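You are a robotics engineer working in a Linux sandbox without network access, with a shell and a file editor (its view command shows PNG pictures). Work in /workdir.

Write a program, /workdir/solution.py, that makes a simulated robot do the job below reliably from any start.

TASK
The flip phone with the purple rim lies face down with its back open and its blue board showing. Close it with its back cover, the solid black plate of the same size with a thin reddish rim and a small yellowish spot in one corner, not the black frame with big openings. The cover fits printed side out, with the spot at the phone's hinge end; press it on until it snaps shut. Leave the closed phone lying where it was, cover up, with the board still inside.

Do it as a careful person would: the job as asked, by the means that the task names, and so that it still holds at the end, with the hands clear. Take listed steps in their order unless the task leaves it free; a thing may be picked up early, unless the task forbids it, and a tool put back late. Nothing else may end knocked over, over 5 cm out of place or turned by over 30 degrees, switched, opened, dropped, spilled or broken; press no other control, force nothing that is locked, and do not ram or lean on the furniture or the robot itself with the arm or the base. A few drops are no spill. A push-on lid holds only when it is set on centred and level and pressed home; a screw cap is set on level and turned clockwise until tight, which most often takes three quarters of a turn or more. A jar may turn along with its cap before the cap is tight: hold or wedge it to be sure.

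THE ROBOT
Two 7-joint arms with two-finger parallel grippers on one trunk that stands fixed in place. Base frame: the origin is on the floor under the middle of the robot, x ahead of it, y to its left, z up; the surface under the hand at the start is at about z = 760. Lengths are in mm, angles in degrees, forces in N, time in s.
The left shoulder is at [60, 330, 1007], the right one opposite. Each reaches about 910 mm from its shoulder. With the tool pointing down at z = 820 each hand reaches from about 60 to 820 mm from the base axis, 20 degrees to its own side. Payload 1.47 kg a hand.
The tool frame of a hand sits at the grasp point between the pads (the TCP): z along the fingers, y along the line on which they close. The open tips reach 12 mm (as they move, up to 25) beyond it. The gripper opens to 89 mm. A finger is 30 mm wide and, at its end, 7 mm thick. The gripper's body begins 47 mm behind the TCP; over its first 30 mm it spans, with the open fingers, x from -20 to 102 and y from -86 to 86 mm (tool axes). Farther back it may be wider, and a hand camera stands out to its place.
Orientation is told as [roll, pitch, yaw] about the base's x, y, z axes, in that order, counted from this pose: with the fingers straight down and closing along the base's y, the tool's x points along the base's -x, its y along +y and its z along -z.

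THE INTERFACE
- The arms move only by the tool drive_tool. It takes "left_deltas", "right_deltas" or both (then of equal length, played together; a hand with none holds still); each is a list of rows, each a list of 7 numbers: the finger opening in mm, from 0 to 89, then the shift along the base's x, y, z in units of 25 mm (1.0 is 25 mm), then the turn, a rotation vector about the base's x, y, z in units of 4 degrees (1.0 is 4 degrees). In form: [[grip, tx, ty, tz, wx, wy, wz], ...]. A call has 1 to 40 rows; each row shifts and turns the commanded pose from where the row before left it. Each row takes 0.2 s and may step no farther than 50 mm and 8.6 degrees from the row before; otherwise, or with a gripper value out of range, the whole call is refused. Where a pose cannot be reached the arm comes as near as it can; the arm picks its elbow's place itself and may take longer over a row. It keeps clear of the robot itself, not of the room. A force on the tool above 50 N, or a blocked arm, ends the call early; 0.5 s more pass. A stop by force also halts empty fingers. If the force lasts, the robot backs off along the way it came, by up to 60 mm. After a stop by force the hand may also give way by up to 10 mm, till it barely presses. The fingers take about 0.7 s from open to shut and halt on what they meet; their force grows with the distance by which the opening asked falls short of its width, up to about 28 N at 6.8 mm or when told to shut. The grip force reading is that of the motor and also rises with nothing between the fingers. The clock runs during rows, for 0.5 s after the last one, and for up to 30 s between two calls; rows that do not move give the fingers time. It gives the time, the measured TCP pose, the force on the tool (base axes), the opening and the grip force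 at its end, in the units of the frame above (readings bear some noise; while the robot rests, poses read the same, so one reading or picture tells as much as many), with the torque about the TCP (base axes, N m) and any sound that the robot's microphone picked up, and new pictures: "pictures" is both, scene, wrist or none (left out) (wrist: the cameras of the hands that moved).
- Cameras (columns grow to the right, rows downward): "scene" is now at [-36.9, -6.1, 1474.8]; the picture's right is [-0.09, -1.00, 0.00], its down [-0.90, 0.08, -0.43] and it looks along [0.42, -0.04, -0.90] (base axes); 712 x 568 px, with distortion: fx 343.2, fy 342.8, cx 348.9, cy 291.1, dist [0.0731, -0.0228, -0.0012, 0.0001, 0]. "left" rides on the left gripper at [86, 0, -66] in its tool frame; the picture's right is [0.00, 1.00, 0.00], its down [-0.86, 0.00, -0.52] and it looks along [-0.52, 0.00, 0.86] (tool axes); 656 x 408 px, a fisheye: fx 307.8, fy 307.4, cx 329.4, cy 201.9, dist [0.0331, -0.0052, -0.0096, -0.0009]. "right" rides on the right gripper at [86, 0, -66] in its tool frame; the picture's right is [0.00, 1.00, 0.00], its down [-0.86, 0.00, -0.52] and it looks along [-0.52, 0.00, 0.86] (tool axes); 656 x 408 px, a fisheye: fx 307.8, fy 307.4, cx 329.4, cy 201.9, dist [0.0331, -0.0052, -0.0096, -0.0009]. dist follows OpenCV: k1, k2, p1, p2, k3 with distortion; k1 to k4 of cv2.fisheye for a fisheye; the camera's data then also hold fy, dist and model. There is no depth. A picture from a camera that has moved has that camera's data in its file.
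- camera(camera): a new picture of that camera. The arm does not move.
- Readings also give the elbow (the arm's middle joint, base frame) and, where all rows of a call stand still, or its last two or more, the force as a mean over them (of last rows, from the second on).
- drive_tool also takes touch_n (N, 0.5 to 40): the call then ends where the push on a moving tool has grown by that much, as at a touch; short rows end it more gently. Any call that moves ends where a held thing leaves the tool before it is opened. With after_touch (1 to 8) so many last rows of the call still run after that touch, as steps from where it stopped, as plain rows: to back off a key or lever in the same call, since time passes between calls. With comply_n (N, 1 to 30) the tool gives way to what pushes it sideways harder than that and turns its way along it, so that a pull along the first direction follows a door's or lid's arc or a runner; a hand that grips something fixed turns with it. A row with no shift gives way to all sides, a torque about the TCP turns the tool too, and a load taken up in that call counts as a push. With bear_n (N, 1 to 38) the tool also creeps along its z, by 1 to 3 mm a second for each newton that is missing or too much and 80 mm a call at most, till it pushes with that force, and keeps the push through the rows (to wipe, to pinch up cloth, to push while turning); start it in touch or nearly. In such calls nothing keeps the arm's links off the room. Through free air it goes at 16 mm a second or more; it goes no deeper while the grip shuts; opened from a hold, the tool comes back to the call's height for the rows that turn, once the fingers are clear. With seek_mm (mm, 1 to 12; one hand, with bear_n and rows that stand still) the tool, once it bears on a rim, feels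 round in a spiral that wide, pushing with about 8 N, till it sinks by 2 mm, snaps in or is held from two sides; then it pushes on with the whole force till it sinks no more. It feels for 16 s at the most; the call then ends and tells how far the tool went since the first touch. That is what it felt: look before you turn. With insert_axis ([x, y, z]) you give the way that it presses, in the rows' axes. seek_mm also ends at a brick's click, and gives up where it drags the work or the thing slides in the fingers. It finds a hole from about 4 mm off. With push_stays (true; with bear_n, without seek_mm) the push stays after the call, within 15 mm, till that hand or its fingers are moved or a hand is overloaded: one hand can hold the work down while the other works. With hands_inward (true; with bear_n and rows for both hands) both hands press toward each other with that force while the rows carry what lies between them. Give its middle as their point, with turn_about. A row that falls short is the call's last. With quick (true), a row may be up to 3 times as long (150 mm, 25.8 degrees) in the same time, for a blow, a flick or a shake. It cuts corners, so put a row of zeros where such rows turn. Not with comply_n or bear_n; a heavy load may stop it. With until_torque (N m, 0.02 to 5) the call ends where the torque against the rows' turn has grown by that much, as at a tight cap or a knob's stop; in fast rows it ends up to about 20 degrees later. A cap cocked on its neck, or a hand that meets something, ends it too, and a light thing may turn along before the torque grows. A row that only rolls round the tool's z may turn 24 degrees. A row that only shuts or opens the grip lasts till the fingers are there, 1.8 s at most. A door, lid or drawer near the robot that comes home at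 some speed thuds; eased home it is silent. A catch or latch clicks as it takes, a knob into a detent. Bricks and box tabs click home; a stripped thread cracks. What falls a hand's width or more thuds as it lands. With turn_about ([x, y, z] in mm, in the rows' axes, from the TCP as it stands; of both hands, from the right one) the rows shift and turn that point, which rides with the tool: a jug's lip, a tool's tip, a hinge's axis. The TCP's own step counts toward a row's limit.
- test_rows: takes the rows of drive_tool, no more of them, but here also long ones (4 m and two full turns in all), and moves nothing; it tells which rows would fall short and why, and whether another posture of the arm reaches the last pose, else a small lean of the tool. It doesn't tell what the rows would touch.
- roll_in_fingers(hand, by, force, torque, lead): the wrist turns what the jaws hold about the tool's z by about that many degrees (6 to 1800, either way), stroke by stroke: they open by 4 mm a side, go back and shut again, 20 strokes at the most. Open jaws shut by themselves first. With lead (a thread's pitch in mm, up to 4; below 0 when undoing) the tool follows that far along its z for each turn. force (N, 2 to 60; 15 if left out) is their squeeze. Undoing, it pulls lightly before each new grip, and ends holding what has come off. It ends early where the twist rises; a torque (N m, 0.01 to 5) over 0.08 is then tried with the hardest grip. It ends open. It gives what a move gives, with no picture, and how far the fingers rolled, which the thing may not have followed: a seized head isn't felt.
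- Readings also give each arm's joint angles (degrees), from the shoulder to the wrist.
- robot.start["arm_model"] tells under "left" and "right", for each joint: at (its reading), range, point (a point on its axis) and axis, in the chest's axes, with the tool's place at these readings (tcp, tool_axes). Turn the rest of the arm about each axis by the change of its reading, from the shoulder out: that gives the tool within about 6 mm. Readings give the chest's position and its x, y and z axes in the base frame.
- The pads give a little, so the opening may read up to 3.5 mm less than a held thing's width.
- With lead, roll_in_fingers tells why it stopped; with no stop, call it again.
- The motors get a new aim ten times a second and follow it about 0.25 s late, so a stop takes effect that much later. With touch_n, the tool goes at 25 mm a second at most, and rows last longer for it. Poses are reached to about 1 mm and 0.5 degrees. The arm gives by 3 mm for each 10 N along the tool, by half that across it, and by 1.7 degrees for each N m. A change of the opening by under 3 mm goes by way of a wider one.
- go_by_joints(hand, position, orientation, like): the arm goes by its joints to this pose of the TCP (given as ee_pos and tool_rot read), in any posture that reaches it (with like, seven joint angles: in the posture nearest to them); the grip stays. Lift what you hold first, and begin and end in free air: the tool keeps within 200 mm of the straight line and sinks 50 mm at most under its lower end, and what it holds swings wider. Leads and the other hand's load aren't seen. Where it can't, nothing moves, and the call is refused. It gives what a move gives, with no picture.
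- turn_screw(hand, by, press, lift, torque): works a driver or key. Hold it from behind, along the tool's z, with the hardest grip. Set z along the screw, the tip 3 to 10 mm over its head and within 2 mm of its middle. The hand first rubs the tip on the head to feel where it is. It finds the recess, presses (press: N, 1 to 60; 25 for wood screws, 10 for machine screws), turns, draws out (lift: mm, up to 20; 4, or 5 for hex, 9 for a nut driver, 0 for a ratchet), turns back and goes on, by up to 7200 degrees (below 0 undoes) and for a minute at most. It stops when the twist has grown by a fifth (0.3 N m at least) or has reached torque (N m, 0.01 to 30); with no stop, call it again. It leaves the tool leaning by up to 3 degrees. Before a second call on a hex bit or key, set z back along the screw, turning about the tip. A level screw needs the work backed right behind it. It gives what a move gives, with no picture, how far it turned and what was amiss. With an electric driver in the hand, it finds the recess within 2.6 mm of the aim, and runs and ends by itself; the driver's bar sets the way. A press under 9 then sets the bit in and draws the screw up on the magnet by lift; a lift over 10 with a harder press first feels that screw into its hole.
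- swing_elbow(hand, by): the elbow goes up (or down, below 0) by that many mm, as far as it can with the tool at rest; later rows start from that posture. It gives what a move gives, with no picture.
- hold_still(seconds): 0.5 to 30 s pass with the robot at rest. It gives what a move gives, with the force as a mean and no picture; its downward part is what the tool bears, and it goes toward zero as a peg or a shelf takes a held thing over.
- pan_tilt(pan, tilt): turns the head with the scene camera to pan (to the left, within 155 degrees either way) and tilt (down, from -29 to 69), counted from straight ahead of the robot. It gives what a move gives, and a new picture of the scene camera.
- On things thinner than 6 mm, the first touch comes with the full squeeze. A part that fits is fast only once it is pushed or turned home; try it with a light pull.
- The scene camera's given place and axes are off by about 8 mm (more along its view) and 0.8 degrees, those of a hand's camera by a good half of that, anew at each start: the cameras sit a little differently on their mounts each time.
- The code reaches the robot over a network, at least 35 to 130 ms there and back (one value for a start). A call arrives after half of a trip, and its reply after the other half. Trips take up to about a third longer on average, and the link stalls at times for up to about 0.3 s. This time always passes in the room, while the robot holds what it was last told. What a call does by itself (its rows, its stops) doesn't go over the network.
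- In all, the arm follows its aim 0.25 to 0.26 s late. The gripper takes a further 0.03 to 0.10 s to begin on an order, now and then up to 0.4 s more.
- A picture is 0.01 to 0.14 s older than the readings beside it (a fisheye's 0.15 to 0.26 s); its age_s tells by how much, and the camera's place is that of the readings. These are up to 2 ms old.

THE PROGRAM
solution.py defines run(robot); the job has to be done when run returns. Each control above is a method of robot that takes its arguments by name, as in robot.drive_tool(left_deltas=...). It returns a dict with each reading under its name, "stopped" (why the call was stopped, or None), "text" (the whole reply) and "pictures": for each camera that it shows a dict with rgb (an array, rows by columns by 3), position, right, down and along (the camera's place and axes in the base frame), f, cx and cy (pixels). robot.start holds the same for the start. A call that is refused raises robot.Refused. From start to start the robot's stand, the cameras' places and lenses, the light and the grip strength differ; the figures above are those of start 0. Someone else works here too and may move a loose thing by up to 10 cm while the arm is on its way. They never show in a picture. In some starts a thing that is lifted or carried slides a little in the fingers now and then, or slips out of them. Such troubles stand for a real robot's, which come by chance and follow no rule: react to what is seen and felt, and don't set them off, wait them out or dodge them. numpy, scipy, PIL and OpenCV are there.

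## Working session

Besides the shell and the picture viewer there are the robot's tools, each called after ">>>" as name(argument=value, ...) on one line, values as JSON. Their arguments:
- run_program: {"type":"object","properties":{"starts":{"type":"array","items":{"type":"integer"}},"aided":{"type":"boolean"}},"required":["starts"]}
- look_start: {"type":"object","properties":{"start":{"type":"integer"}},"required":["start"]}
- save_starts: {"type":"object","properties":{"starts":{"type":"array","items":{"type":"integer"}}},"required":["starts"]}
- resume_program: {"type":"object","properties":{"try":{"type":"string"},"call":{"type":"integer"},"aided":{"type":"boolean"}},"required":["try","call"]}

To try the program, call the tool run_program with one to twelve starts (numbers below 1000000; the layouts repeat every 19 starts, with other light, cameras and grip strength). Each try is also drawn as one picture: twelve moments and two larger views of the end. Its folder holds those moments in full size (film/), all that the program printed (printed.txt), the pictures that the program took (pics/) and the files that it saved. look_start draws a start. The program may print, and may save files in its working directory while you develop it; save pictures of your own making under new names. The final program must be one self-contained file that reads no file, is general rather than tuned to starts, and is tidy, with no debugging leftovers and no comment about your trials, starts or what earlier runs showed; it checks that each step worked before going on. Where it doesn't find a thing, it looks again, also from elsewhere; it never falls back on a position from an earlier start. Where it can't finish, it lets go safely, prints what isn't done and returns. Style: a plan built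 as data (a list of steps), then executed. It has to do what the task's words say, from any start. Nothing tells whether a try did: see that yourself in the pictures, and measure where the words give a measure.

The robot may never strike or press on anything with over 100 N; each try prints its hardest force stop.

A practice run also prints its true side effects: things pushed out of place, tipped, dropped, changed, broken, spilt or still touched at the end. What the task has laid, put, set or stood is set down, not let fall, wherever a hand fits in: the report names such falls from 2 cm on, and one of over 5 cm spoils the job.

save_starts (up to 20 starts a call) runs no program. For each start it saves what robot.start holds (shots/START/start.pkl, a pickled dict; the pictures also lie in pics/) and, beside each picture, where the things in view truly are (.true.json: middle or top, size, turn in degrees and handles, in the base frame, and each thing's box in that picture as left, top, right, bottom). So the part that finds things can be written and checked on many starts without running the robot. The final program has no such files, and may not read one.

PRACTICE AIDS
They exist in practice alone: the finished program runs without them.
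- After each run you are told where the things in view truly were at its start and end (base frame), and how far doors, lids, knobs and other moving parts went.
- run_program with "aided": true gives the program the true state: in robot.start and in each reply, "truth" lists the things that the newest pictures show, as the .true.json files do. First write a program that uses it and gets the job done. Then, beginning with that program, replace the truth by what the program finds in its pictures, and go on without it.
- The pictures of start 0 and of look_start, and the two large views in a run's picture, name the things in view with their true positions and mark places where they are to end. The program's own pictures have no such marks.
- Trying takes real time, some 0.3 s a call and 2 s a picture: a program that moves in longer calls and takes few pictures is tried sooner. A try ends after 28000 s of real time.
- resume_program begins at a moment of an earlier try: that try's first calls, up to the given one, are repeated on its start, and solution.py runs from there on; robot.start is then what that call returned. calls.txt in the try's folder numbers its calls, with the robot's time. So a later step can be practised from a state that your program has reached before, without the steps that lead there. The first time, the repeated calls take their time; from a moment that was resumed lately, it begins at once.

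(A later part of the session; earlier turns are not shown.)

```bash
cd /workdir && cmp solution.py runs/027_start1048/solution.py && echo same; python - <<'E'
import glob,cv2,numpy as np,os
ds=sorted(glob.glob('runs/027_start*'),key=lambda d:int(d.split('start')[1]))
top=[];bot=[]
for d in ds:
    fs=sorted(glob.glob(d+'/pics/*right.png'))
    for row,f in((top,fs[5]),(bot,fs[-1])):
        im=cv2.imread(f)[125:365,262:398].astype(np.float32)
        im=(255*(im/255)**0.6).astype(np.uint8)
        cv2.putText(im,d.split('start')[1],(2,12),0,0.45,(0,255,255),1)
        row.append(im)
cv2.imwrite('mend.png',np.vstack([np.hstack(top),np.hstack(bot)]))
E
```

```text
same
```

View /workdir/mend.png

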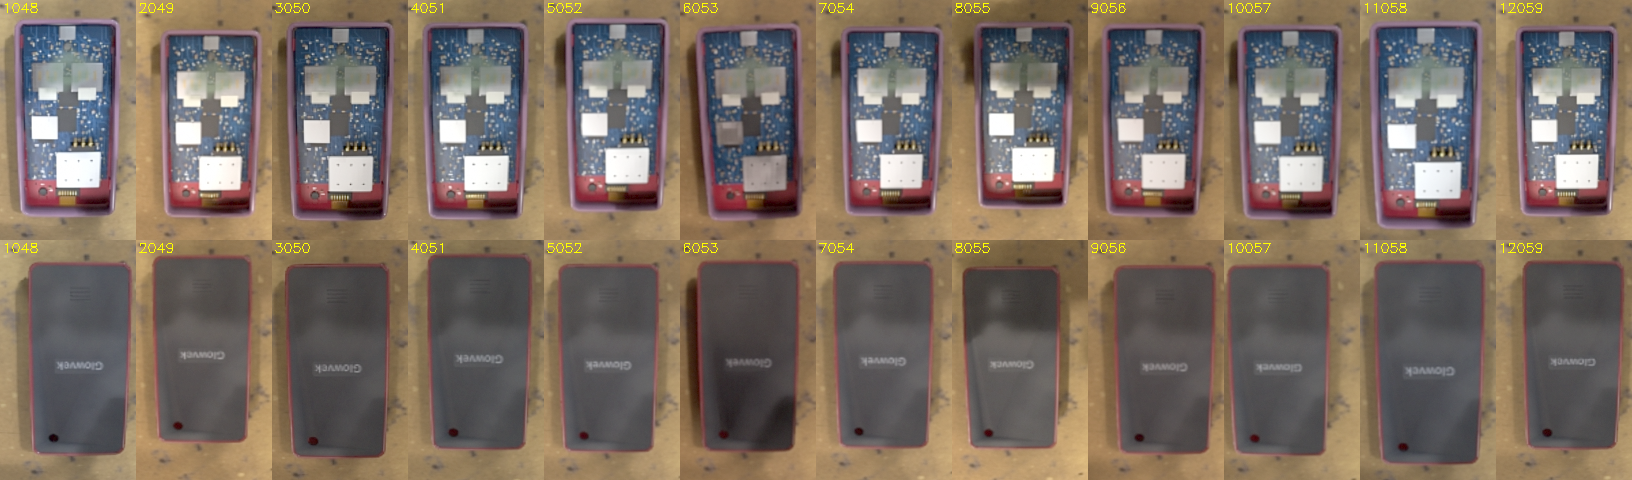

